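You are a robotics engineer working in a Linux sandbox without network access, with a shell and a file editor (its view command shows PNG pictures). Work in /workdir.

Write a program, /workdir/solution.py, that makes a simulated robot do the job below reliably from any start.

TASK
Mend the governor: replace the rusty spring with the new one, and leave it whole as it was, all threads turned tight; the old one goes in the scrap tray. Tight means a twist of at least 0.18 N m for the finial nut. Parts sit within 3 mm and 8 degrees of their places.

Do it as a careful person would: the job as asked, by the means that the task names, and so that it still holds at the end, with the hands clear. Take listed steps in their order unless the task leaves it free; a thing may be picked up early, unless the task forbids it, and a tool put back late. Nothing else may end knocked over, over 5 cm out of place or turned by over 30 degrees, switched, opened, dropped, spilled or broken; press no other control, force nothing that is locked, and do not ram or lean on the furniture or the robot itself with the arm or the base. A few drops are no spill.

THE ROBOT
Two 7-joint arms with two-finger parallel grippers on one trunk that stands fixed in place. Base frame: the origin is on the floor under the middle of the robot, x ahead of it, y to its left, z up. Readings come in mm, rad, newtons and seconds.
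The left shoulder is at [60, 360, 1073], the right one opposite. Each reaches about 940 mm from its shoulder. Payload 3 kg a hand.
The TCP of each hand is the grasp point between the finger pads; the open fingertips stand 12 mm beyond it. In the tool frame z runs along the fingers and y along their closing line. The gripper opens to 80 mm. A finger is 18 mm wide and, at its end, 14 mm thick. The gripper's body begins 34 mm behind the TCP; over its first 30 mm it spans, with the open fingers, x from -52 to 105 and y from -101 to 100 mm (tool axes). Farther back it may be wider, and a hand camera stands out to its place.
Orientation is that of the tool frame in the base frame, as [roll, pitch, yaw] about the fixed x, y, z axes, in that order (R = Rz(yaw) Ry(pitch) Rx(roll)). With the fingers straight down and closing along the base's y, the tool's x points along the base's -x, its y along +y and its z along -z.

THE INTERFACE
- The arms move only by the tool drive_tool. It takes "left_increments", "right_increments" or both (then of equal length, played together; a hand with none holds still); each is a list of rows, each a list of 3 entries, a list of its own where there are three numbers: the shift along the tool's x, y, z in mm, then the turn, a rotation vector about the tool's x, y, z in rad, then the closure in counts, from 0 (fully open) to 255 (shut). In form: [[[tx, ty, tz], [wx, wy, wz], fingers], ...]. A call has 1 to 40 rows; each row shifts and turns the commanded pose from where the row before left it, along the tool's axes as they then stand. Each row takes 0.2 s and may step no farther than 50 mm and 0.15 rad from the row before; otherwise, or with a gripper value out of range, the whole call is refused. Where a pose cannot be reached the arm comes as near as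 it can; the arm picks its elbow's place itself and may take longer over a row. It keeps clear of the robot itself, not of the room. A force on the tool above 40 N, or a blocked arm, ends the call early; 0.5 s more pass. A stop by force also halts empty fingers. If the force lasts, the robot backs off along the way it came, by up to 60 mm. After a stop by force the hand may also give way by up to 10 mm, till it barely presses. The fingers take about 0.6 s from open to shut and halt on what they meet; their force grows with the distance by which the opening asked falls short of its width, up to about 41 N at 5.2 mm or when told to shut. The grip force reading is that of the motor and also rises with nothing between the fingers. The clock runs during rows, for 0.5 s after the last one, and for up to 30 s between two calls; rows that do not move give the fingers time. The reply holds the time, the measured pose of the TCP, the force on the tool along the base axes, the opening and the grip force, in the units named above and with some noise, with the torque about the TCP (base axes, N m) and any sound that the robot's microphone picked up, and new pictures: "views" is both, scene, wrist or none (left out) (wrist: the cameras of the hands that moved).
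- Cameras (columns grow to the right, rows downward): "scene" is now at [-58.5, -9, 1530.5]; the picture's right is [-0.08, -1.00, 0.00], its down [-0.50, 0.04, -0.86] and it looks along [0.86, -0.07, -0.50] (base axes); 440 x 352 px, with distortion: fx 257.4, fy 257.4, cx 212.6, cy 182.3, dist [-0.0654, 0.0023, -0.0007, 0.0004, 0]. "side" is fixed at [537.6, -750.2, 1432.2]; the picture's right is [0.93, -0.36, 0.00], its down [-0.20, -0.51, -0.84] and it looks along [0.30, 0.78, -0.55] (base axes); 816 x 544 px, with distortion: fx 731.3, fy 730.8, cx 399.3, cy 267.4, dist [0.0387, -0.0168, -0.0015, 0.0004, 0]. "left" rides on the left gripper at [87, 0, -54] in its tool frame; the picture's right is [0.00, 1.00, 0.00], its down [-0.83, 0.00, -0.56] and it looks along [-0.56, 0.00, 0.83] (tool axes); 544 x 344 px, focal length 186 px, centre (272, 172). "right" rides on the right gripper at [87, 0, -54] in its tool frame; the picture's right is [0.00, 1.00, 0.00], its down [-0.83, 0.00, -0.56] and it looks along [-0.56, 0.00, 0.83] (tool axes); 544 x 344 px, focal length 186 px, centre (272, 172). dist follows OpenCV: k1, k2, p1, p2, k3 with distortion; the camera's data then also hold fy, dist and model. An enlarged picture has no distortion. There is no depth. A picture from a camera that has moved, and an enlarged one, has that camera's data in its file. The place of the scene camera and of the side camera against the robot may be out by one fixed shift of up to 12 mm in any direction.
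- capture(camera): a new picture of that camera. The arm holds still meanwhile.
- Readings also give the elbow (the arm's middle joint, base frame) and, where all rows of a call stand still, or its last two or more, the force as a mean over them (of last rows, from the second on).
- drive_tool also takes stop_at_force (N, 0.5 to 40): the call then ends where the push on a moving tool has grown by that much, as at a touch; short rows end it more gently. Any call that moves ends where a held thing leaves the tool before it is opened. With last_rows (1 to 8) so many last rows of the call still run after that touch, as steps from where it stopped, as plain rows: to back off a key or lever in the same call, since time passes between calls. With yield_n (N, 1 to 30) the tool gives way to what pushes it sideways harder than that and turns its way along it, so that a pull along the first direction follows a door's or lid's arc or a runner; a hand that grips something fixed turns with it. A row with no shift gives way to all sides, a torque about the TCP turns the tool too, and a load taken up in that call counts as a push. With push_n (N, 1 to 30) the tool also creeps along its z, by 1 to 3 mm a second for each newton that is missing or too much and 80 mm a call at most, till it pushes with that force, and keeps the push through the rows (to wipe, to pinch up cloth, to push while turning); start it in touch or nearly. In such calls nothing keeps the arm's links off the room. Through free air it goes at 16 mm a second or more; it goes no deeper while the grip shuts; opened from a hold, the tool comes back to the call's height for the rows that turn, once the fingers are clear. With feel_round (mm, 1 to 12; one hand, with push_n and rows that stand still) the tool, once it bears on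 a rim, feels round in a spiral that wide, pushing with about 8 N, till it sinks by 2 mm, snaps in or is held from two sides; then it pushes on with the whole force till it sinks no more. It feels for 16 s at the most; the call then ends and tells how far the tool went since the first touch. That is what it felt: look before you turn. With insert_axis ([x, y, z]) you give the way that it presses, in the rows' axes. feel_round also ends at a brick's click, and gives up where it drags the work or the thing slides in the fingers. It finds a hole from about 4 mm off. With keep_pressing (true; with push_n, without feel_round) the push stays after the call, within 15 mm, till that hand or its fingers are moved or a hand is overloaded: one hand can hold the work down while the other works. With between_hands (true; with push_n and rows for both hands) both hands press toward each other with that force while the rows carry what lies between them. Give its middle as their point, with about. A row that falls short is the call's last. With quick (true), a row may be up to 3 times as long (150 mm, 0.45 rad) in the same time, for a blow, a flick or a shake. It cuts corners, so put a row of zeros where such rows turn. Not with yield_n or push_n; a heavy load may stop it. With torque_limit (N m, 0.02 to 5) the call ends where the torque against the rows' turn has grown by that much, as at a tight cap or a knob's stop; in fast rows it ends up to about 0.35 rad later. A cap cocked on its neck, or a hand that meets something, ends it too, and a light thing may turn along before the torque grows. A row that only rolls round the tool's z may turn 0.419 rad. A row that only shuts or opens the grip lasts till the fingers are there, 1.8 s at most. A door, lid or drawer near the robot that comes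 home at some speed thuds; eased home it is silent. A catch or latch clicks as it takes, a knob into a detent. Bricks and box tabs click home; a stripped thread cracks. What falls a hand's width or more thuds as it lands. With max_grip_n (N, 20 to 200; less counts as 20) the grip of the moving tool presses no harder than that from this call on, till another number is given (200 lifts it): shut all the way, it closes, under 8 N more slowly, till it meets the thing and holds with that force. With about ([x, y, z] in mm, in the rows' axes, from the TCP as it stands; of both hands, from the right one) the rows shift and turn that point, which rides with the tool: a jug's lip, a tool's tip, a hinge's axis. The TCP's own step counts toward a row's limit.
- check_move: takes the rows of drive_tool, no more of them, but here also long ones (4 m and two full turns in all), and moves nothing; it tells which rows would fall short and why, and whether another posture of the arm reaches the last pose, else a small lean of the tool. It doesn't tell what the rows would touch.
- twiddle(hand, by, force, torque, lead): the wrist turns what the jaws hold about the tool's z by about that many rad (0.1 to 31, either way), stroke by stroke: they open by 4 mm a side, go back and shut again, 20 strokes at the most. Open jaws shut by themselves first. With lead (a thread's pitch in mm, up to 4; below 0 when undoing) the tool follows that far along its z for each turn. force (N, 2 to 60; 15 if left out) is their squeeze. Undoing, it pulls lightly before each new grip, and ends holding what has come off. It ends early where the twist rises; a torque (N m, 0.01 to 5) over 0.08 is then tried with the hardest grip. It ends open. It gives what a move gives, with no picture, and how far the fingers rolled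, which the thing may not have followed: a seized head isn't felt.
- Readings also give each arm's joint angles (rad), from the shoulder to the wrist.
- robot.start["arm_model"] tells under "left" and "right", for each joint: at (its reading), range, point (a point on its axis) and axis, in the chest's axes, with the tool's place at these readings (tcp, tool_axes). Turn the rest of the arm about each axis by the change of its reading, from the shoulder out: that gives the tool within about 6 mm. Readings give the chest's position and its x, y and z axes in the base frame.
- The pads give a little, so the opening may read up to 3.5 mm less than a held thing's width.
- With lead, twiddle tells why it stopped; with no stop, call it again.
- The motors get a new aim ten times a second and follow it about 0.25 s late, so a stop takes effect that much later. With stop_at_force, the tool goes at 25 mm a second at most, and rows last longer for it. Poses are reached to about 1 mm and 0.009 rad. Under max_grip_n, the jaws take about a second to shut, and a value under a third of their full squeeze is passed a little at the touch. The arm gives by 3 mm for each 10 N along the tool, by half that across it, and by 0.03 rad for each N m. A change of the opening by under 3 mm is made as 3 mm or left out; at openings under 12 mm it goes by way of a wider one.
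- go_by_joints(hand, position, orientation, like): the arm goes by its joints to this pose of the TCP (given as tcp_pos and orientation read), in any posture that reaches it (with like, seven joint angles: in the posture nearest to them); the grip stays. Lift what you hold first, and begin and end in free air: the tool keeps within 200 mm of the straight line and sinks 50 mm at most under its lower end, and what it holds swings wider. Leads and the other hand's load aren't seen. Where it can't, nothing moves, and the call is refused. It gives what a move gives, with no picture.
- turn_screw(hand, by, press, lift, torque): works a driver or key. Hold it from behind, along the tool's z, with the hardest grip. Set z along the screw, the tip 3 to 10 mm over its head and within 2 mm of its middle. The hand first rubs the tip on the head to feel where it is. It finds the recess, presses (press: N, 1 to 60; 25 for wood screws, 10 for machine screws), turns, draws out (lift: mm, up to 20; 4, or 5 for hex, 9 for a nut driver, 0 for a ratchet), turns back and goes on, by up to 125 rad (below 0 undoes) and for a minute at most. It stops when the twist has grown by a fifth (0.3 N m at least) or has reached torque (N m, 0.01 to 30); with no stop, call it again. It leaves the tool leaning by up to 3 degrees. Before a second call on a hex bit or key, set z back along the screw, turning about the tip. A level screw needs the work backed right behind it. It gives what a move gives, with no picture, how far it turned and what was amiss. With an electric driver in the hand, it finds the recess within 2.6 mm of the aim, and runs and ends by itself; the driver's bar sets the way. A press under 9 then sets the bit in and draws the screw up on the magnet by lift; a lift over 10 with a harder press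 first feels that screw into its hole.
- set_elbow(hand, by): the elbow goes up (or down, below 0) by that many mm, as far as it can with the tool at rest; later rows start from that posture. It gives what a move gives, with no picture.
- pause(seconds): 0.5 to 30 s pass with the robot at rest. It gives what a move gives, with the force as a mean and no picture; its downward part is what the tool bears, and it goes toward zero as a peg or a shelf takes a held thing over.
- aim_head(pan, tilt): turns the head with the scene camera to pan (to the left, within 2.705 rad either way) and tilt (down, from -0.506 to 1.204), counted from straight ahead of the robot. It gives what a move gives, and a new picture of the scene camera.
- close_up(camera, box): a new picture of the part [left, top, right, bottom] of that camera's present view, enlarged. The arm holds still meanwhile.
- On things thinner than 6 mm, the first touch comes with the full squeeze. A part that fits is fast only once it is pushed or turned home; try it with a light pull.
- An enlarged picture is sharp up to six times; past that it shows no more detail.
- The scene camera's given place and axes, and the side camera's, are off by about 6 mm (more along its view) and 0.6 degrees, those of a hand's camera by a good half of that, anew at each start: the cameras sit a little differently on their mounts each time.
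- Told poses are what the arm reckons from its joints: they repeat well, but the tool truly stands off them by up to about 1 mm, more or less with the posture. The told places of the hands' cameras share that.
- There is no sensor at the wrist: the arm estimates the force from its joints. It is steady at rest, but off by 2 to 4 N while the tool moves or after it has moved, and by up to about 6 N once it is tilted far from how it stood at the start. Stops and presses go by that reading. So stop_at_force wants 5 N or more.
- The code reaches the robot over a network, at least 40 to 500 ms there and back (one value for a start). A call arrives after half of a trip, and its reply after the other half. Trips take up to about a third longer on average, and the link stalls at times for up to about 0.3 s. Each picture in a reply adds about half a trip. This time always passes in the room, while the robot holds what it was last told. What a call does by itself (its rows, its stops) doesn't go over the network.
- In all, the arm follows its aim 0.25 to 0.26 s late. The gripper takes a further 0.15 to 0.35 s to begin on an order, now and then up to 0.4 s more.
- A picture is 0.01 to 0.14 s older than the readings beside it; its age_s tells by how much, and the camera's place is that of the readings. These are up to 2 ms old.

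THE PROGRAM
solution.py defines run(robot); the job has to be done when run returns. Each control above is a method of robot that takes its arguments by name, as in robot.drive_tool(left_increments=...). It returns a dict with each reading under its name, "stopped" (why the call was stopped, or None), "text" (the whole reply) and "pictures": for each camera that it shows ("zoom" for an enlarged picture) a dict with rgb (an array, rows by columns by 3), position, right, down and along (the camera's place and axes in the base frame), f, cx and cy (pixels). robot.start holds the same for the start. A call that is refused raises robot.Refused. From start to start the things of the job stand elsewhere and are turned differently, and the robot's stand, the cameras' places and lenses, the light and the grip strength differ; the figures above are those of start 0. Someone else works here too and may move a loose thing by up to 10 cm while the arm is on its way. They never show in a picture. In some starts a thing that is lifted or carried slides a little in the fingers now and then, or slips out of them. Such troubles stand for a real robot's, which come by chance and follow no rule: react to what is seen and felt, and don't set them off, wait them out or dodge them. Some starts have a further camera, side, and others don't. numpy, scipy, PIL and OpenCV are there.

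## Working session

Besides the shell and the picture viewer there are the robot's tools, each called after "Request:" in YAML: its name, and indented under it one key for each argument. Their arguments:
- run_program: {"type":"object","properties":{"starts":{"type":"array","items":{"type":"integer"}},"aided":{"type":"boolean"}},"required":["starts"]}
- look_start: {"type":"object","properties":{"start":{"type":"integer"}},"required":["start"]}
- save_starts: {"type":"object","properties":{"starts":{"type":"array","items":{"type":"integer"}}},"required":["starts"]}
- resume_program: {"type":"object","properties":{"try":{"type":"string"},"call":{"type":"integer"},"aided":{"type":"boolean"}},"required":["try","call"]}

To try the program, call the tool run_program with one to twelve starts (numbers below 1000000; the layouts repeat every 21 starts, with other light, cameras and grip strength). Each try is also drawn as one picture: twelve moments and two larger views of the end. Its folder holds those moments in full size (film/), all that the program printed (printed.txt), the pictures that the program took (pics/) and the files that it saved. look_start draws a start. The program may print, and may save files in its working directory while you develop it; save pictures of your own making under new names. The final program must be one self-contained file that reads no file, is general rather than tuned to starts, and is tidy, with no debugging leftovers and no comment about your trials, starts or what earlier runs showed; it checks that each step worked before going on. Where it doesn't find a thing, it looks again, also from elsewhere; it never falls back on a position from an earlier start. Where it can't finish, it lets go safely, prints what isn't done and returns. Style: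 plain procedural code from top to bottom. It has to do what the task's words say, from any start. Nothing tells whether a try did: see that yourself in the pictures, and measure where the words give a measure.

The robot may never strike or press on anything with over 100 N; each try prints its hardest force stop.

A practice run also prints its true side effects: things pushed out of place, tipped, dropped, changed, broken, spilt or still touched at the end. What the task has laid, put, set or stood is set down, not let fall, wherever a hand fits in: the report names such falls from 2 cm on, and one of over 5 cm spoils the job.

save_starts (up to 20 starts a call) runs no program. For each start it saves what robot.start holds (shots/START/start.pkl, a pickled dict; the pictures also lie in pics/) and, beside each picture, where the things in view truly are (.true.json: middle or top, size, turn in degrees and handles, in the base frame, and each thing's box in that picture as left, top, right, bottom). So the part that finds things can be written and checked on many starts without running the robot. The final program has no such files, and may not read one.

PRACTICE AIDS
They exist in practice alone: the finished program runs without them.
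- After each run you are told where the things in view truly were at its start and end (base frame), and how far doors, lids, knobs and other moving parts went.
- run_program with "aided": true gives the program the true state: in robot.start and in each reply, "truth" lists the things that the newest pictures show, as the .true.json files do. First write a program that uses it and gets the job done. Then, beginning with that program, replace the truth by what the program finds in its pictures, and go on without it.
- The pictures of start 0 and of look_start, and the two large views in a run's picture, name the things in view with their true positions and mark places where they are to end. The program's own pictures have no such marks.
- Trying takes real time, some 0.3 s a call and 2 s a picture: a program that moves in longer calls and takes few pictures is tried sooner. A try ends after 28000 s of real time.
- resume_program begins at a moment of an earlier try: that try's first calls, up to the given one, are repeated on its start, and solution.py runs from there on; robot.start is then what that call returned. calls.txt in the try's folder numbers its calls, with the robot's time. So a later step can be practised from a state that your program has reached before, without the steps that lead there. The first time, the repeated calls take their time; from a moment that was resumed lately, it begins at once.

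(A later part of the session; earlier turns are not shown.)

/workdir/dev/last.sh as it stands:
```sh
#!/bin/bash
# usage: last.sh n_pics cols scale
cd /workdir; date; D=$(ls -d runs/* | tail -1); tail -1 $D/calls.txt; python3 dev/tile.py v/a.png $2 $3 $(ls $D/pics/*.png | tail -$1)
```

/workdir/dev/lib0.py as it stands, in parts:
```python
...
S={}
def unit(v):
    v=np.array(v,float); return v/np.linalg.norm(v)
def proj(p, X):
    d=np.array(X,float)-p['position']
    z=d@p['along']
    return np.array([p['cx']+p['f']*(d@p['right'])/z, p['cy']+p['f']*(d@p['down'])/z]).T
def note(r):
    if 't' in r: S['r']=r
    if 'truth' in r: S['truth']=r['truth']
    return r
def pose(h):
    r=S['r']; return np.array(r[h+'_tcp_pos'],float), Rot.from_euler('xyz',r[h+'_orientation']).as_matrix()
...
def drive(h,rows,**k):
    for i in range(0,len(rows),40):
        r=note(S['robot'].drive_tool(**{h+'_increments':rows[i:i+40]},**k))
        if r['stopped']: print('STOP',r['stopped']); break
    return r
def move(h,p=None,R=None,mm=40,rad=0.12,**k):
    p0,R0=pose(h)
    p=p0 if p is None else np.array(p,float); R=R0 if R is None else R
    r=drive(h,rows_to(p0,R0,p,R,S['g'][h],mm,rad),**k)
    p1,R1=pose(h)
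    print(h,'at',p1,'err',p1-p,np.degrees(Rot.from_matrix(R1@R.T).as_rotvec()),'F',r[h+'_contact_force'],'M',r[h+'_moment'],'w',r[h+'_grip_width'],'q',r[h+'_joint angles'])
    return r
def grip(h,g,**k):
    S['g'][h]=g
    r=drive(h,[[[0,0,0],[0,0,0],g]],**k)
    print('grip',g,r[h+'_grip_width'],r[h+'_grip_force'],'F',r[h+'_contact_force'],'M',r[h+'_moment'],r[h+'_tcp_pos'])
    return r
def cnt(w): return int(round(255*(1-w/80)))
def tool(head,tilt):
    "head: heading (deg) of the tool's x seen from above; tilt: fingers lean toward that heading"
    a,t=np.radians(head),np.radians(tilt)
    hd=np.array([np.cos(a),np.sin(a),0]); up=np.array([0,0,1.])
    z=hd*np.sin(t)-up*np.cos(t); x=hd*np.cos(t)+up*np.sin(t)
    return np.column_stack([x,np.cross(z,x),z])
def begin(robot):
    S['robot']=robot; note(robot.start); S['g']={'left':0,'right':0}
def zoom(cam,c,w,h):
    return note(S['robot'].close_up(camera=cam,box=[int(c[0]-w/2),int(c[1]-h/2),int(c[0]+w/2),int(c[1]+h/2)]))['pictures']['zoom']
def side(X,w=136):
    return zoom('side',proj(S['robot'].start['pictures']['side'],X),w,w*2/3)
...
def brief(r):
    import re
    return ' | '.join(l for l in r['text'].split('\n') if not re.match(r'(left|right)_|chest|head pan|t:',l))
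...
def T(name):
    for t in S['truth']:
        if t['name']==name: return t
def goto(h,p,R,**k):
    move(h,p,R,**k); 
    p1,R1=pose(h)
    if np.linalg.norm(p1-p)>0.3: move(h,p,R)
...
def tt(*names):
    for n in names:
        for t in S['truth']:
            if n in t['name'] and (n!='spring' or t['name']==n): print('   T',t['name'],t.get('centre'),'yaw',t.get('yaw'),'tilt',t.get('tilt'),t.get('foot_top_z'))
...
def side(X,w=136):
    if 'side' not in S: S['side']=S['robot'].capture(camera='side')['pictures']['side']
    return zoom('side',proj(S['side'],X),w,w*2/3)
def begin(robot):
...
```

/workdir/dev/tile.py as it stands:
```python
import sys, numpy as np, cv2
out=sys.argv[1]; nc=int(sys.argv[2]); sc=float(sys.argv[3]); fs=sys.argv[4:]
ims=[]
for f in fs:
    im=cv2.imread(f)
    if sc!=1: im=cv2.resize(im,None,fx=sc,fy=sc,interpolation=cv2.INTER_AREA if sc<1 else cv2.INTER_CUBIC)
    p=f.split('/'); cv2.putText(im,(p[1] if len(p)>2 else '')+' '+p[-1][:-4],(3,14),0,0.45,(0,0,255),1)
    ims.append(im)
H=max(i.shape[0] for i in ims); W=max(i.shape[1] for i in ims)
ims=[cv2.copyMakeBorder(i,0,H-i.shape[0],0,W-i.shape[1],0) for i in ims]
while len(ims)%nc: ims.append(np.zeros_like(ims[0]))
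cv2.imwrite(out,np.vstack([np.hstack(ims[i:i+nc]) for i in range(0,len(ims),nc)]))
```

Request:
resume_program:
  try: "runs/007_start1"
  call: 20
  aided: true

```text
start 1: the program ran to its end; ended at 247 s after 15 calls; force stops 0; side effects: gv head is still touched; picture: runs/008_start1/film.png
truly, at the start (base frame, mm): spring middle [498.0, 6.0, 754.0], turned -159.0 degrees; governor sleeve middle [495.0, -100.0, 850.0], turned -180.0 degrees; three-ball governor head middle [495.0, -105.0, 886.0], turned -180.0 degrees; finial nut middle [495.0, -100.0, 925.0], turned -180.0 degrees; rusty spring middle [495.0, -100.0, 826.0], turned -180.0 degrees; scrap tray top [645.0, -35.0, 744.0], turned -180.0 degrees; leaflet middle [488.0, -432.0, 873.0], turned -178.0 degrees; scrap tray middle [645.0, -35.0, 752.0], turned -180.0 degrees
truly, at the end (base frame, mm): spring middle [498.0, 6.0, 754.0], turned -159.0 degrees; governor sleeve middle [495.0, -100.0, 850.0], turned -180.0 degrees; three-ball governor head middle [495.0, -105.0, 886.0], turned -180.0 degrees; finial nut middle [401.0, -200.0, 753.0], turned -6.0 degrees; rusty spring middle [495.0, -100.0, 826.0], turned -180.0 degrees; scrap tray top [645.0, -35.0, 744.0], turned -180.0 degrees; peg board middle [340.0, -65.0, 750.0], turned -180.0 degrees; scrap tray middle [645.0, -35.0, 752.0], turned -180.0 degrees; red handwheel middle [760.0, -125.0, 749.0], turned -180.0 degrees; steam whistle middle [764.0, -41.0, 749.0], turned 170.0 degrees; bronze injector middle [764.0, -204.0, 749.0], turned -168.0 degrees; leaflet middle [488.0, -432.0, 873.0], turned -178.0 degrees; pressure gauge middle [764.0, 50.0, 749.0], turned -172.0 degrees; brown card box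 right side middle [852.0, -70.0, 741.0], turned to 0.0 degrees (shut 90.0, open 0.0); brown card box right back ear middle [852.0, -158.0, 741.0], turned to 0.0 degrees (shut 90.0, open 0.0); brown card box right front ear middle [852.0, 20.0, 741.0], turned to -0.0 degrees (shut 90.0, open 0.0)
truly, parts that move: brown card box right side turns from 90 (shut) to 0 (open) degrees: 0 at the start, 0 to 0 on the way, 0 at the end; brown card box right back ear turns from 90 (shut) to 0 (open) degrees: 0 at the start, 0 to 0 on the way, 0 at the end; brown card box right front ear turns from 90 (shut) to 0 (open) degrees: -0 at the start, -0 to -0 on the way, -0 at the end
left at [495.1 -99.8 989.3] err [ 0.1  0.2 -0.7] [ 0.   -0.02  0.01] F [0.0, 0.2, -2.6] M [0.08, 0.0, -0.02] w 26.2 q [0.393, 0.368, 0.464, 1.833, -0.195, 0.984, -0.632]
left at [ 399.1 -199.5  990. ] err [-0.9  0.5  0. ] [ 0.06 -0.07 -0.  ] F [0.1, 0.8, -0.6] M [-0.09, 0.09, 0.03] w 26.2 q [0.583, 0.445, 0.508, 1.735, -0.25, 1.028, -0.389]
left at [ 399.9 -200.2  764.9] err [-0.1 -0.2 -0.1] [-0.06 -0.   -0.  ] F [0.8, 1.9, -1.7] M [-0.1, -0.07, 0.08] w 26.2 q [0.689, 0.824, 0.356, 1.742, -0.438, 0.653, -0.278]
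STOP stopped in row 1 (left hand): the force on the tool changed by as much as was asked; the commanded pose now lies on the row's line, as far along as the tool got
left at [ 399.4 -200.5  753.8] err [-0.6 -0.5  8.8] [0.06 0.07 0.  ] F [-0.1, 1.8, -0.3] M [-0.15, 0.01, 0.04] w 26.2 q [0.698, 0.848, 0.349, 1.73, -0.443, 0.642, -0.274]
left joints allow a turn about the tool's z of: [3.665, -3.142] | stopped in row 1 (left hand): the force on the tool changed by as much as was asked; the commanded pose now lies on the row's line, as far along as the tool got
grip 128 40.1 0.1 F [0.4, 1.6, -0.4] M [-0.11, 0.05, 0.06] [400.6, -200.7, 753.6]
left at [ 399.5 -198.3  990.5] err [-0.5  1.7  0.5] [-0.06 -0.   -0.  ] F [-0.1, 2.1, -0.5] M [-0.2, -0.05, -0.01] w 40.1 q [0.581, 0.44, 0.51, 1.74, -0.246, 1.026, -0.393]
left at [ 494.6 -100.4  990.2] err [-0.4 -0.4  0.2] [-0.11  0.   -0.11] F [0.8, 1.5, 1.5] M [-0.12, 0.06, 0.0] w 40.1 q [0.393, 0.368, 0.466, 1.833, -0.194, 0.986, -0.634]
   T finial nut [401.0, -200.0, 753.0] yaw -6.0 tilt 0 [740.0, 766.0]
left at [ 495.5 -100.7  912.5] err [ 0.5 -0.7 -0.5] [0.11 0.02 0.01] F [-0.1, 1.1, -0.2] M [-0.1, -0.03, -0.01] w 40.1 q [0.419, 0.483, 0.428, 1.878, -0.264, 0.836, -0.588]
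left at [495.4 -99.8 912.6] err [ 0.4  0.2 -0.4] [0.11 0.02 0.01] F [0.2, 0.7, -0.4] M [-0.06, -0.01, 0.0] w 40.1 q [0.419, 0.482, 0.428, 1.88, -0.264, 0.836, -0.59]
grip 255 23.8 18.2 F [0.3, 0.8, -0.4] M [-0.07, -0.04, 0.04] [495.3, -99.8, 912.6]
   T three-ball governor head [495.0, -105.0, 886.0] yaw -180.0 tilt 0 [860.0, 912.0]
```

```bash
/workdir/dev/last.sh 2 2 0.8
```

```text
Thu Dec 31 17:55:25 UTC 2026
35 246.6 s capture
```

View /workdir/v/a.png

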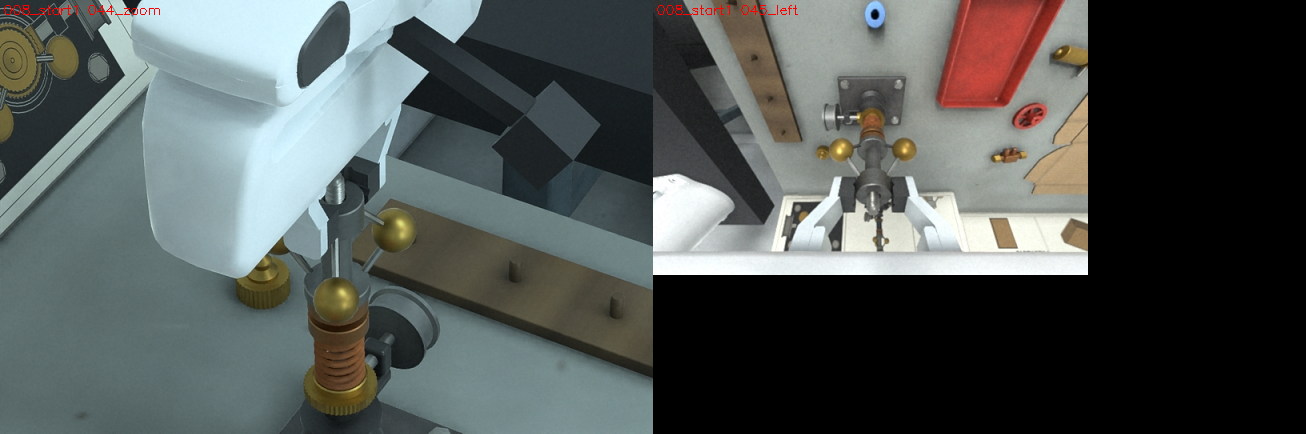

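```bash
cd /workdir; cat > dev/ik0.py <<'E'
import pickle, numpy as np, time
exec(open('dev/lib0.py').read())
def rodr(a,t):
    K=np.array([[0,-a[2],a[1]],[a[2],0,-a[0]],[-a[1],a[0],0]]); return np.eye(3)+math.sin(t)*K+(1-math.cos(t))*K@K
def fk(m,q):
    R=np.eye(3); t=np.array([0,0,1073.]); P=[];A=[]
    for i in range(7):
        p=np.array(m['point'][i]); a=unit(m['axis'][i])
        P.append(R@p+t); A.append(R@a)
        Ri=rodr(a,q[i]-m['at'][i]); t=t+R@(p-Ri@p); R=R@Ri
    return R@np.array(m['tcp'])+t, R@np.array(m['tool_axes']).T, np.array(P),np.array(A)
def ik(m,p,R,q,it=40):
    rg=np.array(m['range']); q=np.array(q,float); mid=rg.mean(1); half=(rg[:,1]-rg[:,0])/2
    for k in range(it):
        x,Rx,P,A=fk(m,q)
        e=np.r_[(p-x)/300,Rot.from_matrix(R@Rx.T).as_rotvec()]
        J=np.vstack([np.cross(A,x-P).T/300,A.T])
        Jp=J.T@np.linalg.inv(J@J.T+1e-3*np.eye(6))
        g=-((q-mid)/half)**7*0.3
        dq=Jp@e+((np.eye(7)-Jp@J)@g if k<it-8 else 0)
        dq*=min(1,0.4/(np.abs(dq).max()+1e-9))
        q=np.clip(q+dq,rg[:,0],rg[:,1])
    return q,np.linalg.norm(e),P
if __name__=='__main__':
  d=pickle.load(open('shots/1/start.pkl','rb'))
  print(fk(d['arm_model']['left'],[0.419, 0.482, 0.428, 1.88, -0.264, 0.836, -0.59])[:2])
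  for G in [(495,-100),(445,-200),(800,-155),(750,195)]:
    for h in('left','right'):
        m=d['arm_model'][h]; rg=np.array(m['range'])
        out=[]
        for hd in range(-180,180,20):
            best=None
            for q7 in (-2.8,-1,1.2):
                q0=np.array(m['at']); q0[6]=q7
                q,e,P=ik(m,np.array([*G,832.]),tool(hd,45),q0)
                mg=np.minimum(q-rg[:,0],rg[:,1]-q).min() if e<0.01 else -1
                if best is None or mg>best[0]: best=(mg,q,P)
            out.append(f'{hd}:{best[0]:.1f}({best[1][6]:.1f})' if best[0]>0 else f'{hd}:-')
        print(G,h,' '.join(out))
E
time python3 dev/ik0.py
```

```text
(array([ 495.18, -100.05,  912.25]), array([[ 0.,  1.,  0.],
       [ 1., -0.,  0.],
       [ 0.,  0., -1.]]))
(495, -100) left -180:0.7(0.6) -160:0.9(0.7) -140:1.0(0.8) -120:1.1(0.9) -100:1.0(0.9) -80:0.8(0.7) -60:0.5(0.7) -40:0.4(-1.0) -20:0.8(-0.8) 0:1.0(-0.9) 20:1.1(-0.8) 40:1.0(-0.8) 60:0.9(-0.7) 80:0.8(-0.5) 100:0.6(-0.4) 120:0.5(-0.2) 140:0.5(0.1) 160:0.6(0.4)
(495, -100) right -180:1.1(0.3) -160:1.0(0.2) -140:1.0(-0.0) -120:1.1(-0.2) -100:1.1(-0.3) -80:1.0(-0.4) -60:0.9(-0.5) -40:0.7(-0.6) -20:0.6(-0.6) 0:0.6(-0.6) 20:0.3(-0.7) 40:0.2(0.5) 60:0.6(0.4) 80:0.6(0.6) 100:0.7(0.6) 120:0.8(0.6) 140:1.0(0.6) 160:1.1(0.5)
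(445, -200) left -180:0.6(0.7) -160:0.8(0.9) -140:0.9(0.9) -120:1.0(1.0) -100:1.0(1.0) -80:0.6(0.7) -60:0.5(-1.4) -40:0.7(-0.9) -20:1.0(-1.0) 0:1.1(-1.0) 20:1.0(-0.9) 40:0.9(-0.8) 60:0.7(-0.7) 80:0.3(-0.7) 100:- 120:- 140:- 160:-
(445, -200) right -180:0.9(0.2) -160:1.0(0.1) -140:1.0(-0.0) -120:0.9(-0.1) -100:0.8(-0.2) -80:0.7(-0.3) -60:0.5(-0.4) -40:0.4(-0.5) -20:0.4(-0.5) 0:0.3(-0.4) 20:- 40:0.3(0.3) 60:0.4(0.4) 80:0.4(0.5) 100:0.5(0.5) 120:0.6(0.5) 140:0.7(0.4) 160:0.8(0.3)
(800, -155) left -180:- -160:- -140:- -120:- -100:- -80:- -60:- -40:0.3(-3.0) -20:0.3(-2.5) 0:- 20:- 40:- 60:- 80:- 100:- 120:- 140:- 160:-
(800, -155) right -180:- -160:- -140:- -120:- -100:- -80:0.4(-1.1) -60:0.7(-1.1) -40:0.8(-1.2) -20:0.9(-1.3) 0:0.6(-1.3) 20:0.3(-2.7) 40:0.7(1.3) 60:0.8(1.2) 80:0.8(1.2) 100:0.6(1.1) 120:- 140:- 160:-
(750, 195) left -180:- -160:- -140:- -120:0.7(0.9) -100:0.8(0.9) -80:0.9(1.0) -60:1.0(1.1) -40:0.8(1.0) -20:0.6(1.0) 0:0.7(-0.9) 20:0.8(-1.1) 40:1.0(-1.1) 60:0.9(-1.0) 80:0.8(-0.9) 100:0.6(-0.9) 120:- 140:- 160:-
(750, 195) right -180:- -160:- -140:- -120:- -100:- -80:- -60:- -40:- -20:- 0:0.4(-1.8) 20:0.5(-2.2) 40:0.4(-2.8) 60:0.2(-3.4) 80:0.3(1.8) 100:- 120:- 140:- 160:-
real	0m5.181s
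user	0m5.172s
sys	0m0.074s
```

```bash
cd /workdir; python3 - <<'E'
s=open('dev/ik0.py').read()
body=s[s.index('def rodr'):s.index("if __name__")]
import pickle
m=pickle.load(open('shots/1/start.pkl','rb'))['arm_model']
open('dev/lib0.py','a').write(body+'\nARM='+repr(m)+'''
def jgo(h,p,R,q7s=(-2.8,-1,1.2)):
    m=ARM[h]; rg=np.array(m['range']); best=None
    for q7 in q7s:
        q0=np.array(m['at']); q0[6]=q7
        q,e,P=ik(m,np.array(p,float),R,q0)
        mg=np.minimum(q-rg[:,0],rg[:,1]-q).min() if e<0.01 else -1
        if best is None or mg>best[0]: best=(mg,q,P)
    print('want',best[1],'elbow',best[2][3])
    r=note(S['robot'].go_by_joints(hand=h,position=list(map(float,p)),orientation=Rot.from_matrix(R).as_euler('xyz').tolist(),like=best[1].tolist()))
    print(brief(r),r['t'],r[h+'_tcp_pos'],r[h+'_joint angles'],r[h+'_elbow'],r[h+'_contact_force'])
def wz(h,X,w=91):
    p0,R=pose(h)
    cam={'position':p0+R@[87,0,-54],'right':R[:,1],'down':R@[-0.8267,0,-0.5626],'along':R@[-0.5626,0,0.8267],'f':186,'cx':272,'cy':172}
    return zoom(h,proj(cam,X),w,w*344/544)
''')
E
sed -i "s/'q',r\[h+'_joint angles'\])/'t',r['t'])/" dev/lib0.py
cat > dev/t5.py <<'E'
def run(robot):
    begin(robot)
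    h='left'; G=np.array([495,-100,0.])
    B=np.array([600,-220,0.]); C=np.array([430,20,0.])
    move(h,G+[0,0,1000],mm=8,stop_at_force=15); tt('head'); wz(h,G+[0,0,980],200)
    move(h,B+[0,0,1000]); goto(h,B+[0,0,800],None)
    r=move(h,B+[0,0,785],stop_at_force=6)
    grip(h,cnt(40)); move(h,B+[0,0,1050]); side(B+[0,0,760]); tt('head')
    R=tool(-20,45)
    jgo(h,G+[0,0,1050],R,(-2.8,))
    goto(h,G+[0,0,960],R); wz(h,G+[0,0,900],160)
    goto(h,G+[0,0,857],R); side(G+[0,0,880],200); robot.capture(camera=h)
    grip(h,255,max_grip_n=25); wz(h,G+[0,0,850],120)
    move(h,G+[0,0,960],mm=8,stop_at_force=15); wz(h,G+[0,0,953],120); tt('sleeve')
E
cat dev/lib0.py dev/t5.py > solution.py
```

```text
(no output)
```

Request:
resume_program:
  try: "runs/008_start1"
  call: 35
  aided: true

```text
start 1: the program ran to its end; ended at 275 s after 22 calls; force stops 0; side effects: gv sleeve is still touched; picture: runs/009_start1/film.png
truly, at the start (base frame, mm): spring middle [498.0, 6.0, 754.0], turned -159.0 degrees; governor sleeve middle [495.0, -100.0, 850.0], turned -180.0 degrees; three-ball governor head middle [495.0, -105.0, 886.0], turned -180.0 degrees; finial nut middle [495.0, -100.0, 925.0], turned -180.0 degrees; rusty spring middle [495.0, -100.0, 826.0], turned -180.0 degrees; scrap tray top [645.0, -35.0, 744.0], turned -180.0 degrees; leaflet middle [488.0, -432.0, 873.0], turned -178.0 degrees; scrap tray middle [645.0, -35.0, 752.0], turned -180.0 degrees
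truly, at the end (base frame, mm): spring middle [498.0, 6.0, 754.0], turned -159.0 degrees; governor sleeve middle [495.0, -100.0, 952.0], turned 179.0 degrees; three-ball governor head middle [600.0, -225.0, 766.0], turned -180.0 degrees; finial nut middle [401.0, -200.0, 753.0], turned -6.0 degrees; rusty spring middle [495.0, -100.0, 826.0], turned 179.0 degrees; scrap tray top [645.0, -35.0, 744.0], turned -180.0 degrees; peg board middle [340.0, -65.0, 750.0], turned -180.0 degrees; scrap tray middle [645.0, -35.0, 752.0], turned -180.0 degrees; red handwheel middle [760.0, -125.0, 749.0], turned -180.0 degrees; steam whistle middle [764.0, -41.0, 749.0], turned 170.0 degrees; leaflet middle [488.0, -432.0, 873.0], turned -178.0 degrees; bronze injector middle [764.0, -204.0, 749.0], turned -168.0 degrees; pressure gauge middle [764.0, 50.0, 749.0], turned -172.0 degrees; brown card box right side middle [852.0, -70.0, 741.0], turned to 0.0 degrees (shut 90.0, open 0.0); brown card box right back ear middle [852.0, -158.0, 741.0], turned to 0.0 degrees (shut 90.0, open 0.0); brown card box right front ear middle [852.0, 20.0, 741.0], turned to -0.0 degrees (shut 90.0, open 0.0)
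truly, parts that move: brown card box right side turns from 90 (shut) to 0 (open) degrees: 0 at the start, 0 to 0 on the way, 0 at the end; brown card box right back ear turns from 90 (shut) to 0 (open) degrees: 0 at the start, 0 to 0 on the way, 0 at the end; brown card box right front ear turns from 90 (shut) to 0 (open) degrees: -0 at the start, -0 to -0 on the way, -0 at the end; brown card box right lid wing turns from 90 (shut) to 0 (open) degrees: 0 at the start, 0 to 0 on the way, 0 at the end
left at [494.8 -99.6 999.8] err [-0.2  0.4 -0.2] [0. 0. 0.] F [0.4, 2.7, -2.0] M [-0.22, -0.02, -0.09] w 23.8 t 250.8
   T three-ball governor head [495.0, -105.0, 973.0] yaw -180.0 tilt 0 [947.0, 999.0]
left at [ 582.7 -198.7 1000.7] err [-17.3  21.3   0.7] [0. 0. 0.] F [0.8, 1.2, -1.1] M [-0.21, 0.09, -0.03] w 23.8 t 252.7
left at [ 599.5 -220.6  800.4] err [-0.5 -0.6  0.4] [0. 0. 0.] F [0.2, 0.9, -2.0] M [-0.06, 0.04, 0.0] w 23.8 t 254.7
left at [ 600.3 -220.7  799.6] err [ 0.3 -0.7 -0.4] [0. 0. 0.] F [-0.5, 1.1, -2.5] M [-0.16, -0.04, -0.01] w 23.8 t 255.5
STOP stopped in row 1 (left hand): the force on the tool changed by as much as was asked; the commanded pose now lies on the row's line, as far along as the tool got
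left at [ 600.5 -220.3  792.2] err [ 0.5 -0.3  7.2] [0. 0. 0.] F [0.7, 1.5, -2.6] M [-0.15, 0.04, -0.05] w 23.8 t 256.9
grip 128 39.8 0.1 F [0.5, 2.3, -1.5] M [-0.21, 0.01, -0.02] [600.2, -220.1, 792.3]
left at [ 599.5 -219.1  951.6] err [ -0.5   0.9 -98.4] [0. 0. 0.] F [0.0, 1.1, 0.4] M [-0.17, 0.02, 0.06] w 39.8 t 259.8
   T three-ball governor head [600.0, -225.0, 766.0] yaw -180.0 tilt 0 [740.0, 792.0]
want [ 0.47  0.11  0.33  2.18 -1.23  0.36 -1.63] elbow [ 147.13  285.8  1378.88]
 263.3 [495.1, -99.9, 1049.8] [0.497, 0.106, 0.3, 2.176, -1.225, 0.354, -1.632] [147.1, 285.1, 1378.8] [0.0, 0.1, -0.1]
left at [ 495.4 -100.4  959.3] err [ 0.4 -0.4 -0.7] [-0.03  0.1   0.17] F [-0.8, 1.8, -0.6] M [-0.15, -0.07, -0.05] w 39.8 t 264.6
left at [ 494.4 -100.   960.7] err [-0.6  0.   0.7] [-0.14 -0.35 -0.01] F [-0.6, 1.6, -0.8] M [-0.17, -0.09, -0.07] w 39.8 t 265.5
left at [ 494.4 -100.   856.7] err [-0.6  0.  -0.3] [-0.11  0.13 -0.37] F [-0.7, 2.7, -0.8] M [-0.2, -0.07, -0.08] w 39.8 t 266.9
left at [495.5 -99.  856.9] err [ 0.5  1.  -0.1] [0.43 0.17 0.18] F [-1.5, 2.6, -0.9] M [-0.18, -0.13, -0.03] w 39.8 t 267.7
grip 255 25.3 22.4 F [-0.5, 2.3, -1.1] M [-0.14, 0.02, -0.08] [495.3, -99.6, 857.5]
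left at [495.1 -99.5 959.1] err [ 0.1  0.5 -0.9] [0. 0. 0.] F [-0.6, 1.5, -3.8] M [-0.15, -0.25, -0.1] w 25.3 t 274.4
   T governor sleeve [495.0, -100.0, 952.0] yaw 179.0 tilt 0 [942.0, 962.0]
```

```bash
/workdir/dev/last.sh 8 3 0.8
```

```text
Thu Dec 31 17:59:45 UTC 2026
57 274.6 s close_up
```

View /workdir/v/a.png

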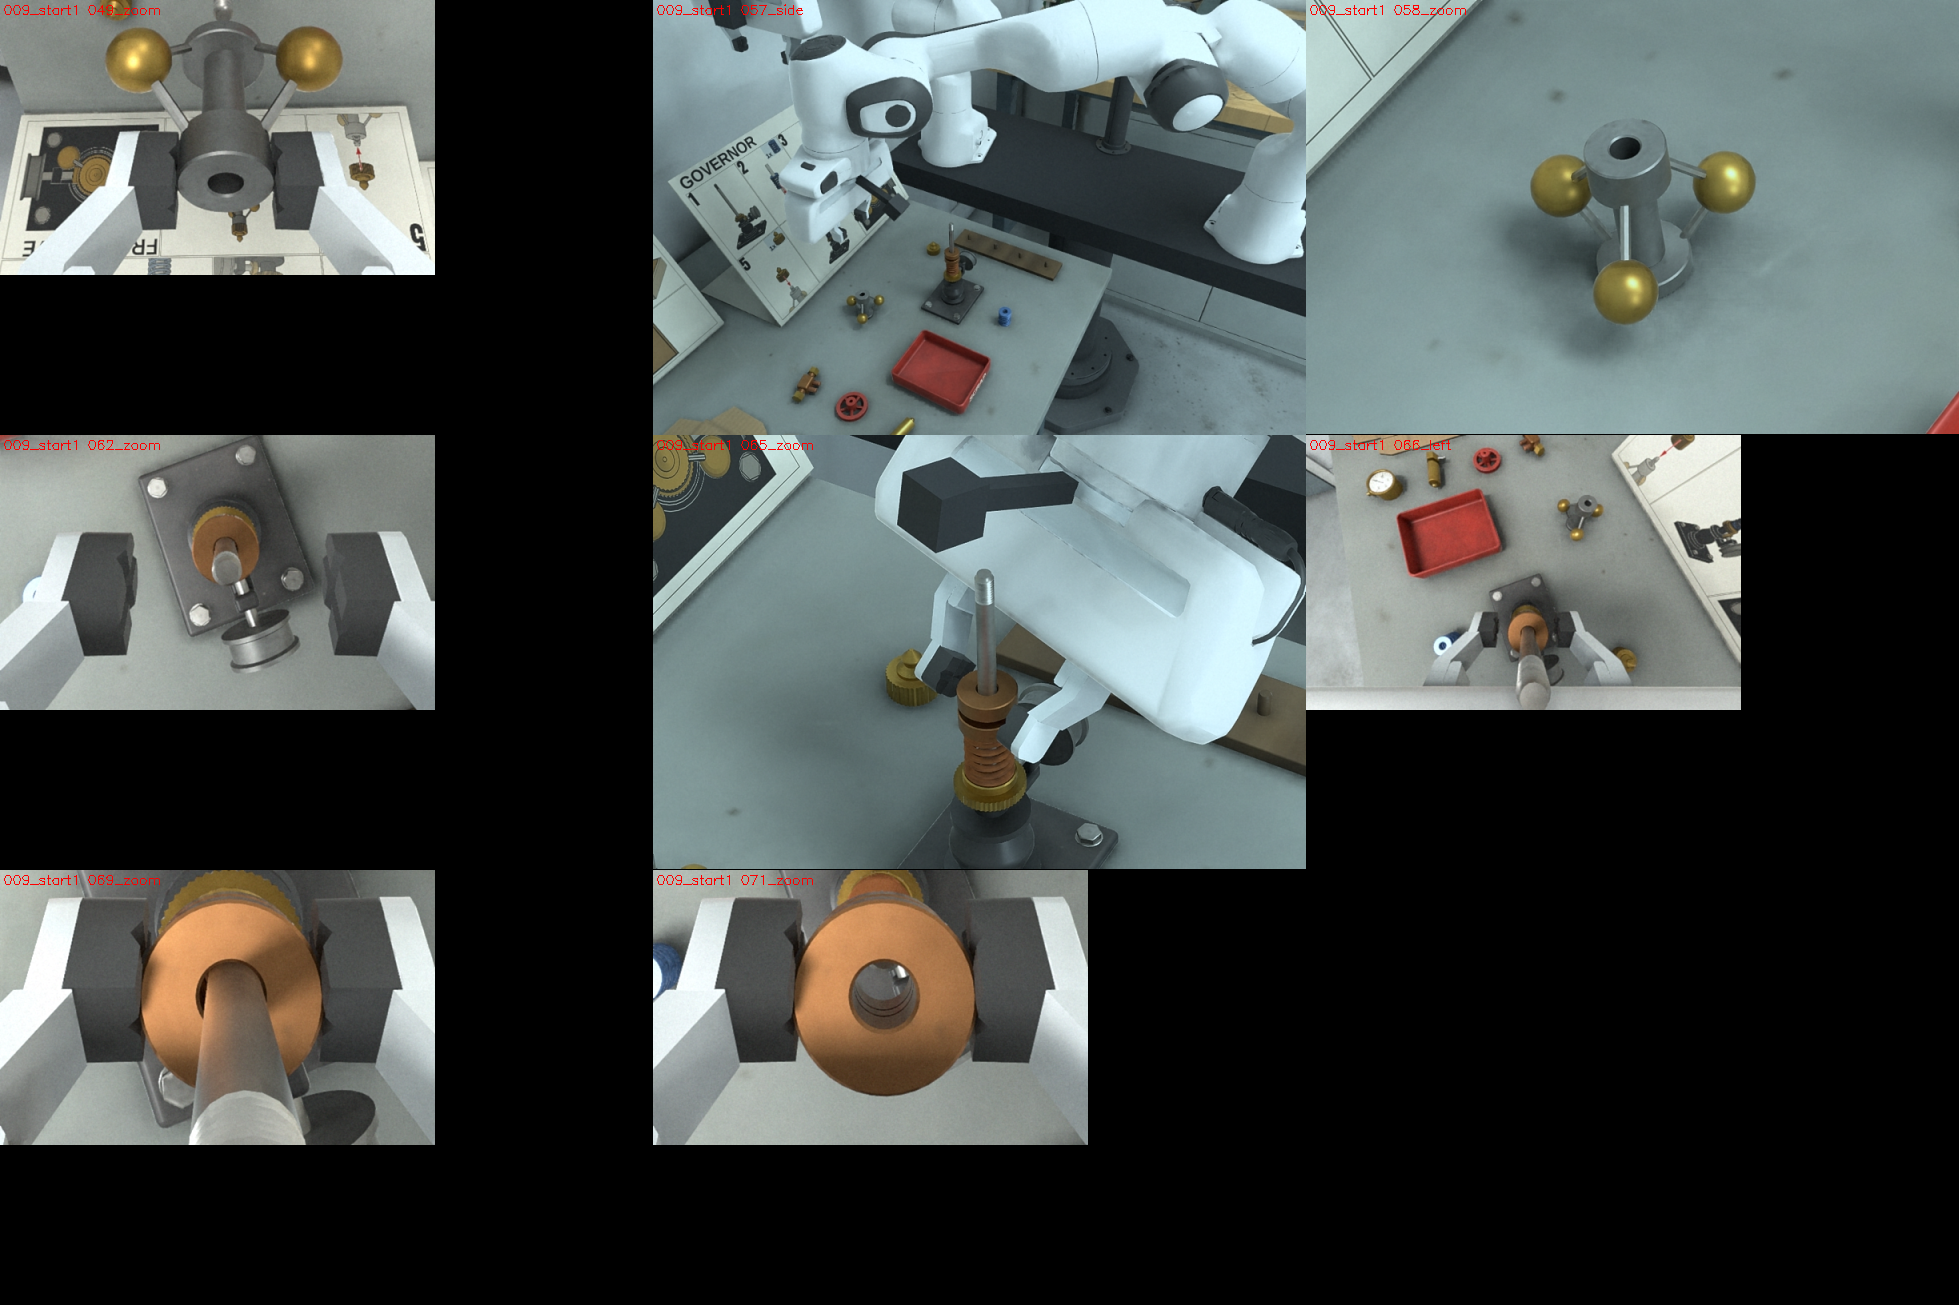

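```bash
cd /workdir; cat > dev/t6.py <<'E'
def shift(h,d,n=1,**k):
    R=pose(h)[1]
    r=drive(h,[[(R.T@np.array(d,float)/n).tolist(),[0,0,0],S['g'][h]]]*n,**k)
    print('shift',d,r[h+'_tcp_pos'],r[h+'_orientation'],'F',r[h+'_contact_force'],'M',r[h+'_moment'],r['t']); return r
def run(robot):
    begin(robot)
    h='left'; G=np.array([495,-100,0.]); R=tool(-20,45)
    for i in range(3): shift(h,[0,0,0])
    for i in range(4): shift(h,[0.4,0,0])
    for i in range(4): shift(h,[-0.4,0,0])
    for d in ([1.2,0,0],[0,2,0],[-2.5,0,0]):
        goto(h,G+[0,0,945]+d,R)
        r=shift(h,[0,0,-25],10,stop_at_force=6); tt('sleeve')
        if r['stopped']:
            r=drive(h,[[[0,0,0],[0,0,0],255]]*3,push_n=8,feel_round=4,insert_axis=(pose(h)[1].T@[0,0,-1]).tolist()); print(brief(r),r[h+'_tcp_pos'],r['t'],r[h+'_contact_force']); tt('sleeve')
            wz(h,pose(h)[0],120)
        move(h,G+[0,0,945],mm=10)
E
cat dev/lib0.py dev/t6.py > solution.py
```

```text
(no output)
```

Request:
resume_program:
  try: "runs/009_start1"
  call: 57
  aided: true

```text
start 1: the program ran to its end; ended at 325 s after 29 calls; force stops 0; side effects: none; picture: runs/010_start1/film.png
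truly, at the start (base frame, mm): spring middle [498.0, 6.0, 754.0], turned -159.0 degrees; governor sleeve middle [495.0, -100.0, 850.0], turned -180.0 degrees; three-ball governor head middle [495.0, -105.0, 886.0], turned -180.0 degrees; finial nut middle [495.0, -100.0, 925.0], turned -180.0 degrees; rusty spring middle [495.0, -100.0, 826.0], turned -180.0 degrees; scrap tray top [645.0, -35.0, 744.0], turned -180.0 degrees; leaflet middle [488.0, -432.0, 873.0], turned -178.0 degrees; scrap tray middle [645.0, -35.0, 752.0], turned -180.0 degrees
truly, at the end (base frame, mm): spring middle [498.0, 6.0, 754.0], turned -159.0 degrees; governor sleeve middle [495.0, -100.0, 850.0], turned -180.0 degrees; three-ball governor head middle [600.0, -225.0, 766.0], turned -180.0 degrees; finial nut middle [401.0, -200.0, 753.0], turned -6.0 degrees; rusty spring middle [495.0, -100.0, 826.0], turned -180.0 degrees; scrap tray top [645.0, -35.0, 744.0], turned -180.0 degrees; peg board middle [340.0, -65.0, 750.0], turned -180.0 degrees; scrap tray middle [645.0, -35.0, 752.0], turned -180.0 degrees; red handwheel middle [760.0, -125.0, 749.0], turned -180.0 degrees; steam whistle middle [764.0, -41.0, 749.0], turned 170.0 degrees; leaflet middle [488.0, -432.0, 873.0], turned -178.0 degrees; bronze injector middle [764.0, -204.0, 749.0], turned -168.0 degrees; pressure gauge middle [764.0, 50.0, 749.0], turned -172.0 degrees; brown card box right side middle [852.0, -70.0, 741.0], turned to 0.0 degrees (shut 90.0, open 0.0); brown card box right back ear middle [852.0, -158.0, 741.0], turned to 0.0 degrees (shut 90.0, open 0.0); brown card box right front ear middle [852.0, 20.0, 741.0], turned to -0.0 degrees (shut 90.0, open 0.0)
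truly, parts that move: brown card box right side turns from 90 (shut) to 0 (open) degrees: 0 at the start, 0 to 0 on the way, 0 at the end; brown card box right back ear turns from 90 (shut) to 0 (open) degrees: 0 at the start, 0 to 0 on the way, 0 at the end; brown card box right front ear turns from 90 (shut) to 0 (open) degrees: -0 at the start, -0 to -0 on the way, -0 at the end; brown card box right lid wing turns from 90 (shut) to 0 (open) degrees: 0 at the start, 0 to 0 on the way, 0 at the end
.16, 0.01] w 0.0 t 295.6
left at [495.4 -98.  945.1] err [0.4 0.  0.1] [-0.17 -0.04  0.03] F [-1.2, -0.1, -1.0] M [-0.01, -0.08, 0.0] w 0.0 t 296.4
left at [494.3 -97.9 945. ] err [-0.7  0.1  0. ] [ 0.3  -0.08 -0.03] F [-0.6, -0.4, -0.8] M [0.07, -0.11, 0.05] w 0.0 t 297.2
STOP stopped in row 5 (left hand): the force on the tool changed by as much as was asked; the commanded pose now lies on the row's line, as far along as the tool got
shift [0, 0, -25] [494.1, -98.0, 937.9] [-3.134, -0.785, -0.355] F [-1.4, -0.7, -0.1] M [0.05, -0.15, 0.21] 299.0
   T governor sleeve [495.0, -100.0, 850.0] yaw -180.0 tilt 0 [840.0, 860.0]
STOP stopped in row 3 (left hand): it sank and bears again, or is held from two sides; the commanded pose is now the measured one
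left joints allow a turn about the tool's z of: [2.443, -3.142] | the left tool went since the first touch: [8.5, -1.1, -6.5] | stopped in row 3 (left hand): it sank and bears again, or is held from two sides; the commanded pose is now the measured one [502.8, -99.4, 931.5] 309.9 [-1.2, 0.2, 1.1]
   T governor sleeve [495.0, -100.0, 850.0] yaw -180.0 tilt 0 [840.0, 860.0]
left at [494.3 -99.3 944.5] err [-0.7  0.7 -0.5] [-0.08  0.03 -0.08] F [-2.1, 0.3, -0.9] M [0.01, -0.09, -0.07] w 0.0 t 311.1
left at [ 493.5 -100.1  945.7] err [ 1.  -0.1  0.7] [ 0.07 -0.24  0.26] F [-1.9, 1.1, -1.2] M [-0.1, 0.0, -0.01] w 0.0 t 311.9
left at [ 492.7 -100.   944.7] err [ 0.2  0.  -0.3] [ 0.17  0.27 -0.22] F [-1.7, 1.2, -1.6] M [-0.12, -0.27, 0.01] w 0.0 t 312.8
STOP stopped in row 5 (left hand): the force on the tool changed by as much as was asked; the commanded pose now lies on the row's line, as far along as the tool got
shift [0, 0, -25] [491.6, -100.1, 937.9] [-3.14, -0.78, -0.354] F [-0.7, 0.7, -0.8] M [0.04, -0.12, -0.01] 314.4
   T governor sleeve [495.0, -100.0, 850.0] yaw -180.0 tilt 0 [840.0, 860.0]
STOP stopped in row 3 (left hand): it sank and bears again, or is held from two sides; the commanded pose is now the measured one
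left joints allow a turn about the tool's z of: [2.443, -3.142] | the left tool went since the first touch: [-6.3, 7.5, -6.4] | stopped in row 3 (left hand): it sank and bears again, or is held from two sides; the commanded pose is now the measured one [485.3, -92.3, 931.4] 323.4 [-1.4, 0.2, -0.5]
   T governor sleeve [495.0, -100.0, 850.0] yaw -180.0 tilt 0 [840.0, 860.0]
left at [ 495.8 -100.3  945.6] err [ 0.8 -0.3  0.6] [0. 0. 0.] F [-1.7, 0.7, -1.5] M [-0.07, -0.19, 0.05] w 0.0 t 324.7
```

```bash
cd /workdir; D=$(ls -d runs/* | tail -1); head -20 $D/printed.txt | cut -c1-250
```

```text
shift [0, 0, 0] [598.6, -217.6, 951.9] [-3.14, -0.004, 1.571] F [-0.4, 0.8, -1.4] M [-0.06, 0.01, -0.01] 269.4
shift [0, 0, 0] [598.6, -217.6, 951.9] [-3.14, -0.004, 1.571] F [-0.4, 0.9, -1.5] M [-0.06, -0.01, -0.02] 270.2
shift [0, 0, 0] [598.6, -217.6, 951.9] [-3.14, -0.004, 1.571] F [-0.4, 0.8, -1.4] M [-0.04, -0.01, -0.04] 271.1
shift [0.4, 0, 0] [598.6, -217.6, 952.0] [-3.14, -0.004, 1.571] F [-0.4, 0.8, -1.4] M [-0.05, 0.0, -0.01] 271.9
shift [0.4, 0, 0] [598.6, -217.6, 952.0] [-3.14, -0.004, 1.571] F [-0.4, 0.8, -1.6] M [-0.05, 0.02, -0.02] 272.8
shift [0.4, 0, 0] [599.6, -217.9, 951.9] [-3.14, -0.004, 1.571] F [0.0, 0.8, -1.1] M [-0.08, 0.07, 0.03] 273.6
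shift [0.4, 0, 0] [599.7, -217.9, 952.0] [-3.14, -0.004, 1.571] F [0.0, 0.9, -1.0] M [-0.11, 0.08, 0.02] 274.4
shift [-0.4, 0, 0] [599.7, -217.9, 952.0] [-3.14, -0.004, 1.571] F [0.0, 0.9, -1.0] M [-0.11, 0.08, 0.03] 275.2
shift [-0.4, 0, 0] [599.7, -217.9, 952.0] [-3.14, -0.004, 1.571] F [0.1, 0.9, -1.0] M [-0.09, 0.12, 0.03] 276.1
shift [-0.4, 0, 0] [598.7, -217.7, 952.0] [-3.14, -0.002, 1.571] F [-0.4, 1.2, -0.6] M [-0.11, 0.0, 0.07] 276.9
shift [-0.4, 0, 0] [598.6, -217.7, 951.9] [-3.14, -0.004, 1.571] F [-0.3, 1.1, -0.7] M [-0.09, 0.04, 0.05] 277.8
left at [495.6 -99.7 945.1] err [-0.6  0.3  0.1] [-0.17  0.21  0.06] F [-0.4, 1.2, -1.9] M [-0.01, -0.28, 0.07] w 0.0 t 281.9
left at [497.  -99.9 945.4] err [0.8 0.1 0.4] [-0.11  0.12  0.03] F [-1.3, 2.1, -1.4] M [-0.13, -0.18, 0.02] w 0.0 t 282.7
STOP stopped in row 6 (left hand): the force on the tool changed by as much as was asked; the commanded pose now lies on the row's line, as far along as the tool got
shift [0, 0, -25] [497.5, -100.3, 936.1] [3.138, -0.784, -0.346] F [-1.2, 0.9, -0.8] M [-0.06, -0.12, -0.02] 284.6
   T governor sleeve [495.0, -100.0, 850.0] yaw -180.0 tilt 0 [840.0, 860.0]
STOP stopped in row 3 (left hand): it sank and bears again, or is held from two sides; the commanded pose is now the measured one
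left joints allow a turn about the tool's z of: [2.443, -3.142] | the left tool went since the first touch: [5.0, -3.4, -5.7] | stopped in row 3 (left hand): it sank and bears again, or is held from two sides; the commanded pose is now the measured o
   T governor sleeve [495.0, -100.0, 850.0] yaw -180.0 tilt 0 [840.0, 860.0]
left at [494.9 -99.9 944.8] err [-0.1  0.1 -0.2] [-0.08  0.03 -0.02] F [-1.1, 0.6, -1.6] M [0.02, -0.16, 0.01] w 0.0 t 295.6
```

```bash
cd /workdir; paste <(sed -n 36,58p runs/009_start1/calls.txt) <(sed -n 36,58p runs/010_start1/calls.txt)
```

```text
36 250.8 s drive_tool	36 250.8 s drive_tool
37 251.0 s close_up	37 251.0 s close_up
38 252.7 s drive_tool	38 252.7 s drive_tool
39 254.7 s drive_tool	39 254.7 s drive_tool
40 255.5 s drive_tool	40 255.5 s drive_tool
41 256.9 s drive_tool	41 256.9 s drive_tool
42 258.1 s drive_tool	42 258.1 s drive_tool
43 259.8 s drive_tool	43 259.8 s drive_tool
44 259.9 s capture	44 259.9 s capture
45 260.1 s close_up	45 260.1 s close_up
46 263.3 s go_by_joints	46 260.4 s go_by_joints
47 264.6 s drive_tool	47 261.3 s drive_tool
48 265.5 s drive_tool	48 262.1 s drive_tool
49 265.6 s close_up	49 262.2 s close_up
50 266.9 s drive_tool	50 263.1 s drive_tool
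51 267.7 s drive_tool	51 264.0 s drive_tool
52 267.9 s close_up	52 264.1 s close_up
53 268.1 s capture	53 264.3 s capture
54 269.6 s drive_tool	54 266.4 s drive_tool
55 269.7 s close_up	55 266.5 s close_up
56 274.4 s drive_tool	56 268.4 s drive_tool
57 274.6 s close_up	57 268.5 s close_up
	58 269.4 s drive_tool
```

```bash
cd /workdir; python3 - <<'E'
s=open('dev/t6.py').read()
s=s[:s.index('def run')]+'''
def run(robot):
    begin(robot)
    h='left'; G=np.array([495,-100,0.]); R=tool(-20,45)
    move('right',[330,-400,1250])
    move(h,[590,-210,1050])
    jgo(h,G+[0,0,1050],R,(-2.8,))
    move(h,G+[0,0,857],R)
    grip(h,255,max_grip_n=25)
    move(h,G+[0,0,945],mm=15); tt('sleeve')
    for d in ([1.2,0,0],[0,2,0],[-2.5,0,0]):
        move(h,G+[0,0,945]+d,R)
        r=shift(h,[0,0,-25],5,stop_at_force=6); side(G+[0,0,920]); tt('sleeve')
        if r['stopped']:
            r=drive(h,[[[0,0,0],[0,0,0],255]]*3,push_n=8,feel_round=4,insert_axis=(pose(h)[1].T@[0,0,-1]).tolist()); print(brief(r),r[h+'_tcp_pos'],r['t'],r[h+'_contact_force'])
            side(G+[0,0,920]); tt('sleeve')
        move(h,G+[0,0,945],mm=10)
'''
open('dev/t6.py','w').write(s)
E
cat dev/lib0.py dev/t6.py > solution.py
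```

```text
(no output)
```

Request:
resume_program:
  try: "runs/009_start1"
  call: 45
  aided: true

```text
start 1: the program ran to its end; ended at 309 s after 23 calls; force stops 0; side effects: gv sleeve is still touched; picture: runs/011_start1/film.png
truly, at the start (base frame, mm): spring middle [498.0, 6.0, 754.0], turned -159.0 degrees; governor sleeve middle [495.0, -100.0, 850.0], turned -180.0 degrees; three-ball governor head middle [495.0, -105.0, 886.0], turned -180.0 degrees; finial nut middle [495.0, -100.0, 925.0], turned -180.0 degrees; rusty spring middle [495.0, -100.0, 826.0], turned -180.0 degrees; scrap tray top [645.0, -35.0, 744.0], turned -180.0 degrees; leaflet middle [488.0, -432.0, 873.0], turned -178.0 degrees; scrap tray middle [645.0, -35.0, 752.0], turned -180.0 degrees
truly, at the end (base frame, mm): spring middle [498.0, 6.0, 754.0], turned -159.0 degrees; governor sleeve middle [494.0, -100.0, 938.0], turned 179.0 degrees; three-ball governor head middle [600.0, -225.0, 766.0], turned -180.0 degrees; finial nut middle [401.0, -200.0, 753.0], turned -6.0 degrees; rusty spring middle [495.0, -100.0, 826.0], turned 180.0 degrees; scrap tray top [645.0, -35.0, 744.0], turned -180.0 degrees; peg board middle [340.0, -65.0, 750.0], turned -180.0 degrees; scrap tray middle [645.0, -35.0, 752.0], turned -180.0 degrees; red handwheel middle [760.0, -125.0, 749.0], turned -180.0 degrees; steam whistle middle [764.0, -41.0, 749.0], turned 170.0 degrees; leaflet middle [488.0, -432.0, 873.0], turned -178.0 degrees; bronze injector middle [764.0, -204.0, 749.0], turned -168.0 degrees; pressure gauge middle [764.0, 50.0, 749.0], turned -172.0 degrees; brown card box right side middle [852.0, -70.0, 741.0], turned to 0.0 degrees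 (shut 90.0, open 0.0); brown card box right back ear middle [852.0, -158.0, 741.0], turned to 0.0 degrees (shut 90.0, open 0.0); brown card box right front ear middle [852.0, 20.0, 741.0], turned to -0.0 degrees (shut 90.0, open 0.0)
truly, parts that move: brown card box right side turns from 90 (shut) to 0 (open) degrees: 0 at the start, 0 to 0 on the way, 0 at the end; brown card box right back ear turns from 90 (shut) to 0 (open) degrees: 0 at the start, 0 to 0 on the way, 0 at the end; brown card box right front ear turns from 90 (shut) to 0 (open) degrees: -0 at the start, -0 to -0 on the way, -0 at the end; brown card box right lid wing turns from 90 (shut) to 0 (open) degrees: 0 at the start, 0 to 0 on the way, 0 at the end
t at [ 495.  -100.2  856.2] err [ 0.  -0.2 -0.8] [0.01 0.21 0.23] F [-1.1, 0.4, -0.7] M [0.02, -0.09, 0.1] w 39.8 t 269.0
grip 255 25.3 23.1 F [-0.8, 0.6, -1.4] M [-0.09, -0.2, -0.04] [494.8, -100.3, 857.5]
left at [ 494.6 -100.   944.2] err [-0.4  0.  -0.8] [0.04 0.11 0.06] F [-0.9, 0.3, -2.3] M [0.0, -0.17, 0.0] w 25.3 t 272.2
   T governor sleeve [495.0, -100.0, 937.0] yaw 180.0 tilt 0 [927.0, 947.0]
left at [ 496.5 -100.4  945. ] err [ 0.3 -0.4  0. ] [-0.03  0.1   0.23] F [-2.2, 0.7, -2.3] M [-0.08, -0.22, 0.04] w 25.3 t 273.1
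STOP stopped in row 3 (left hand): the force on the tool changed by as much as was asked; the commanded pose now lies on the row's line, as far along as the tool got
shift [0, 0, -25] [496.6, -100.6, 939.3] [3.14, -0.784, -0.344] F [-1.5, 1.6, -2.0] M [-0.12, -0.21, -0.04] 274.3
   T governor sleeve [497.0, -101.0, 932.0] yaw 180.0 tilt 1 [922.0, 942.0]
left joints allow a turn about the tool's z of: [2.793, -3.665] [495.6, -100.1, 859.3] 287.3 [-5.2, 2.6, -0.4]
   T governor sleeve [496.0, -100.0, 852.0] yaw 180.0 tilt 0 [842.0, 862.0]
left at [496.  -99.8 945.6] err [1.  0.2 0.6] [ 0.02 -0.19 -0.43] F [-1.4, 1.1, -2.9] M [-0.12, -0.3, -0.17] w 25.3 t 289.9
left at [494.7 -97.9 945. ] err [-0.3  0.1  0. ] [-0.01 -0.09 -0.2 ] F [-0.1, 0.7, -3.0] M [-0.12, -0.21, -0.03] w 25.3 t 290.8
shift [0, 0, -25] [495.1, -99.4, 920.1] [3.14, -0.789, -0.344] F [-1.3, -2.3, -1.1] M [-0.03, -0.04, -0.04] 292.4
   T governor sleeve [495.0, -99.0, 913.0] yaw 180.0 tilt 1 [903.0, 923.0]
left at [495.3 -98.5 944.1] err [ 0.3  1.5 -0.9] [0.08 0.09 0.04] F [-1.3, 1.5, -4.2] M [-0.06, -0.37, -0.11] w 25.3 t 294.1
left at [ 492.3 -100.3  945.8] err [-0.2 -0.3  0.8] [-0.11 -0.12 -0.29] F [-1.3, 2.0, -3.5] M [-0.16, -0.27, -0.13] w 25.3 t 294.9
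STOP stopped in row 3 (left hand): the force on the tool changed by as much as was asked; the commanded pose now lies on the row's line, as far along as the tool got
shift [0, 0, -25] [492.3, -100.8, 940.2] [3.14, -0.788, -0.353] F [-1.5, 0.7, -1.0] M [0.01, -0.11, 0.0] 296.1
   T governor sleeve [492.0, -101.0, 933.0] yaw 179.0 tilt 1 [923.0, 943.0]
left joints allow a turn about the tool's z of: [2.793, -3.665] | the left tool went since the first touch: [2.9, 0.4, -80.2] [494.9, -100.3, 859.9] 306.2 [0.1, 0.7, -0.7]
   T governor sleeve [495.0, -100.0, 853.0] yaw 179.0 tilt 1 [843.0, 863.0]
left at [ 494.5 -100.5  945.8] err [-0.5 -0.5  0.8] [0. 0. 0.] F [-0.8, 1.1, -3.8] M [-0.01, -0.32, -0.12] w 25.3 t 308.8
```

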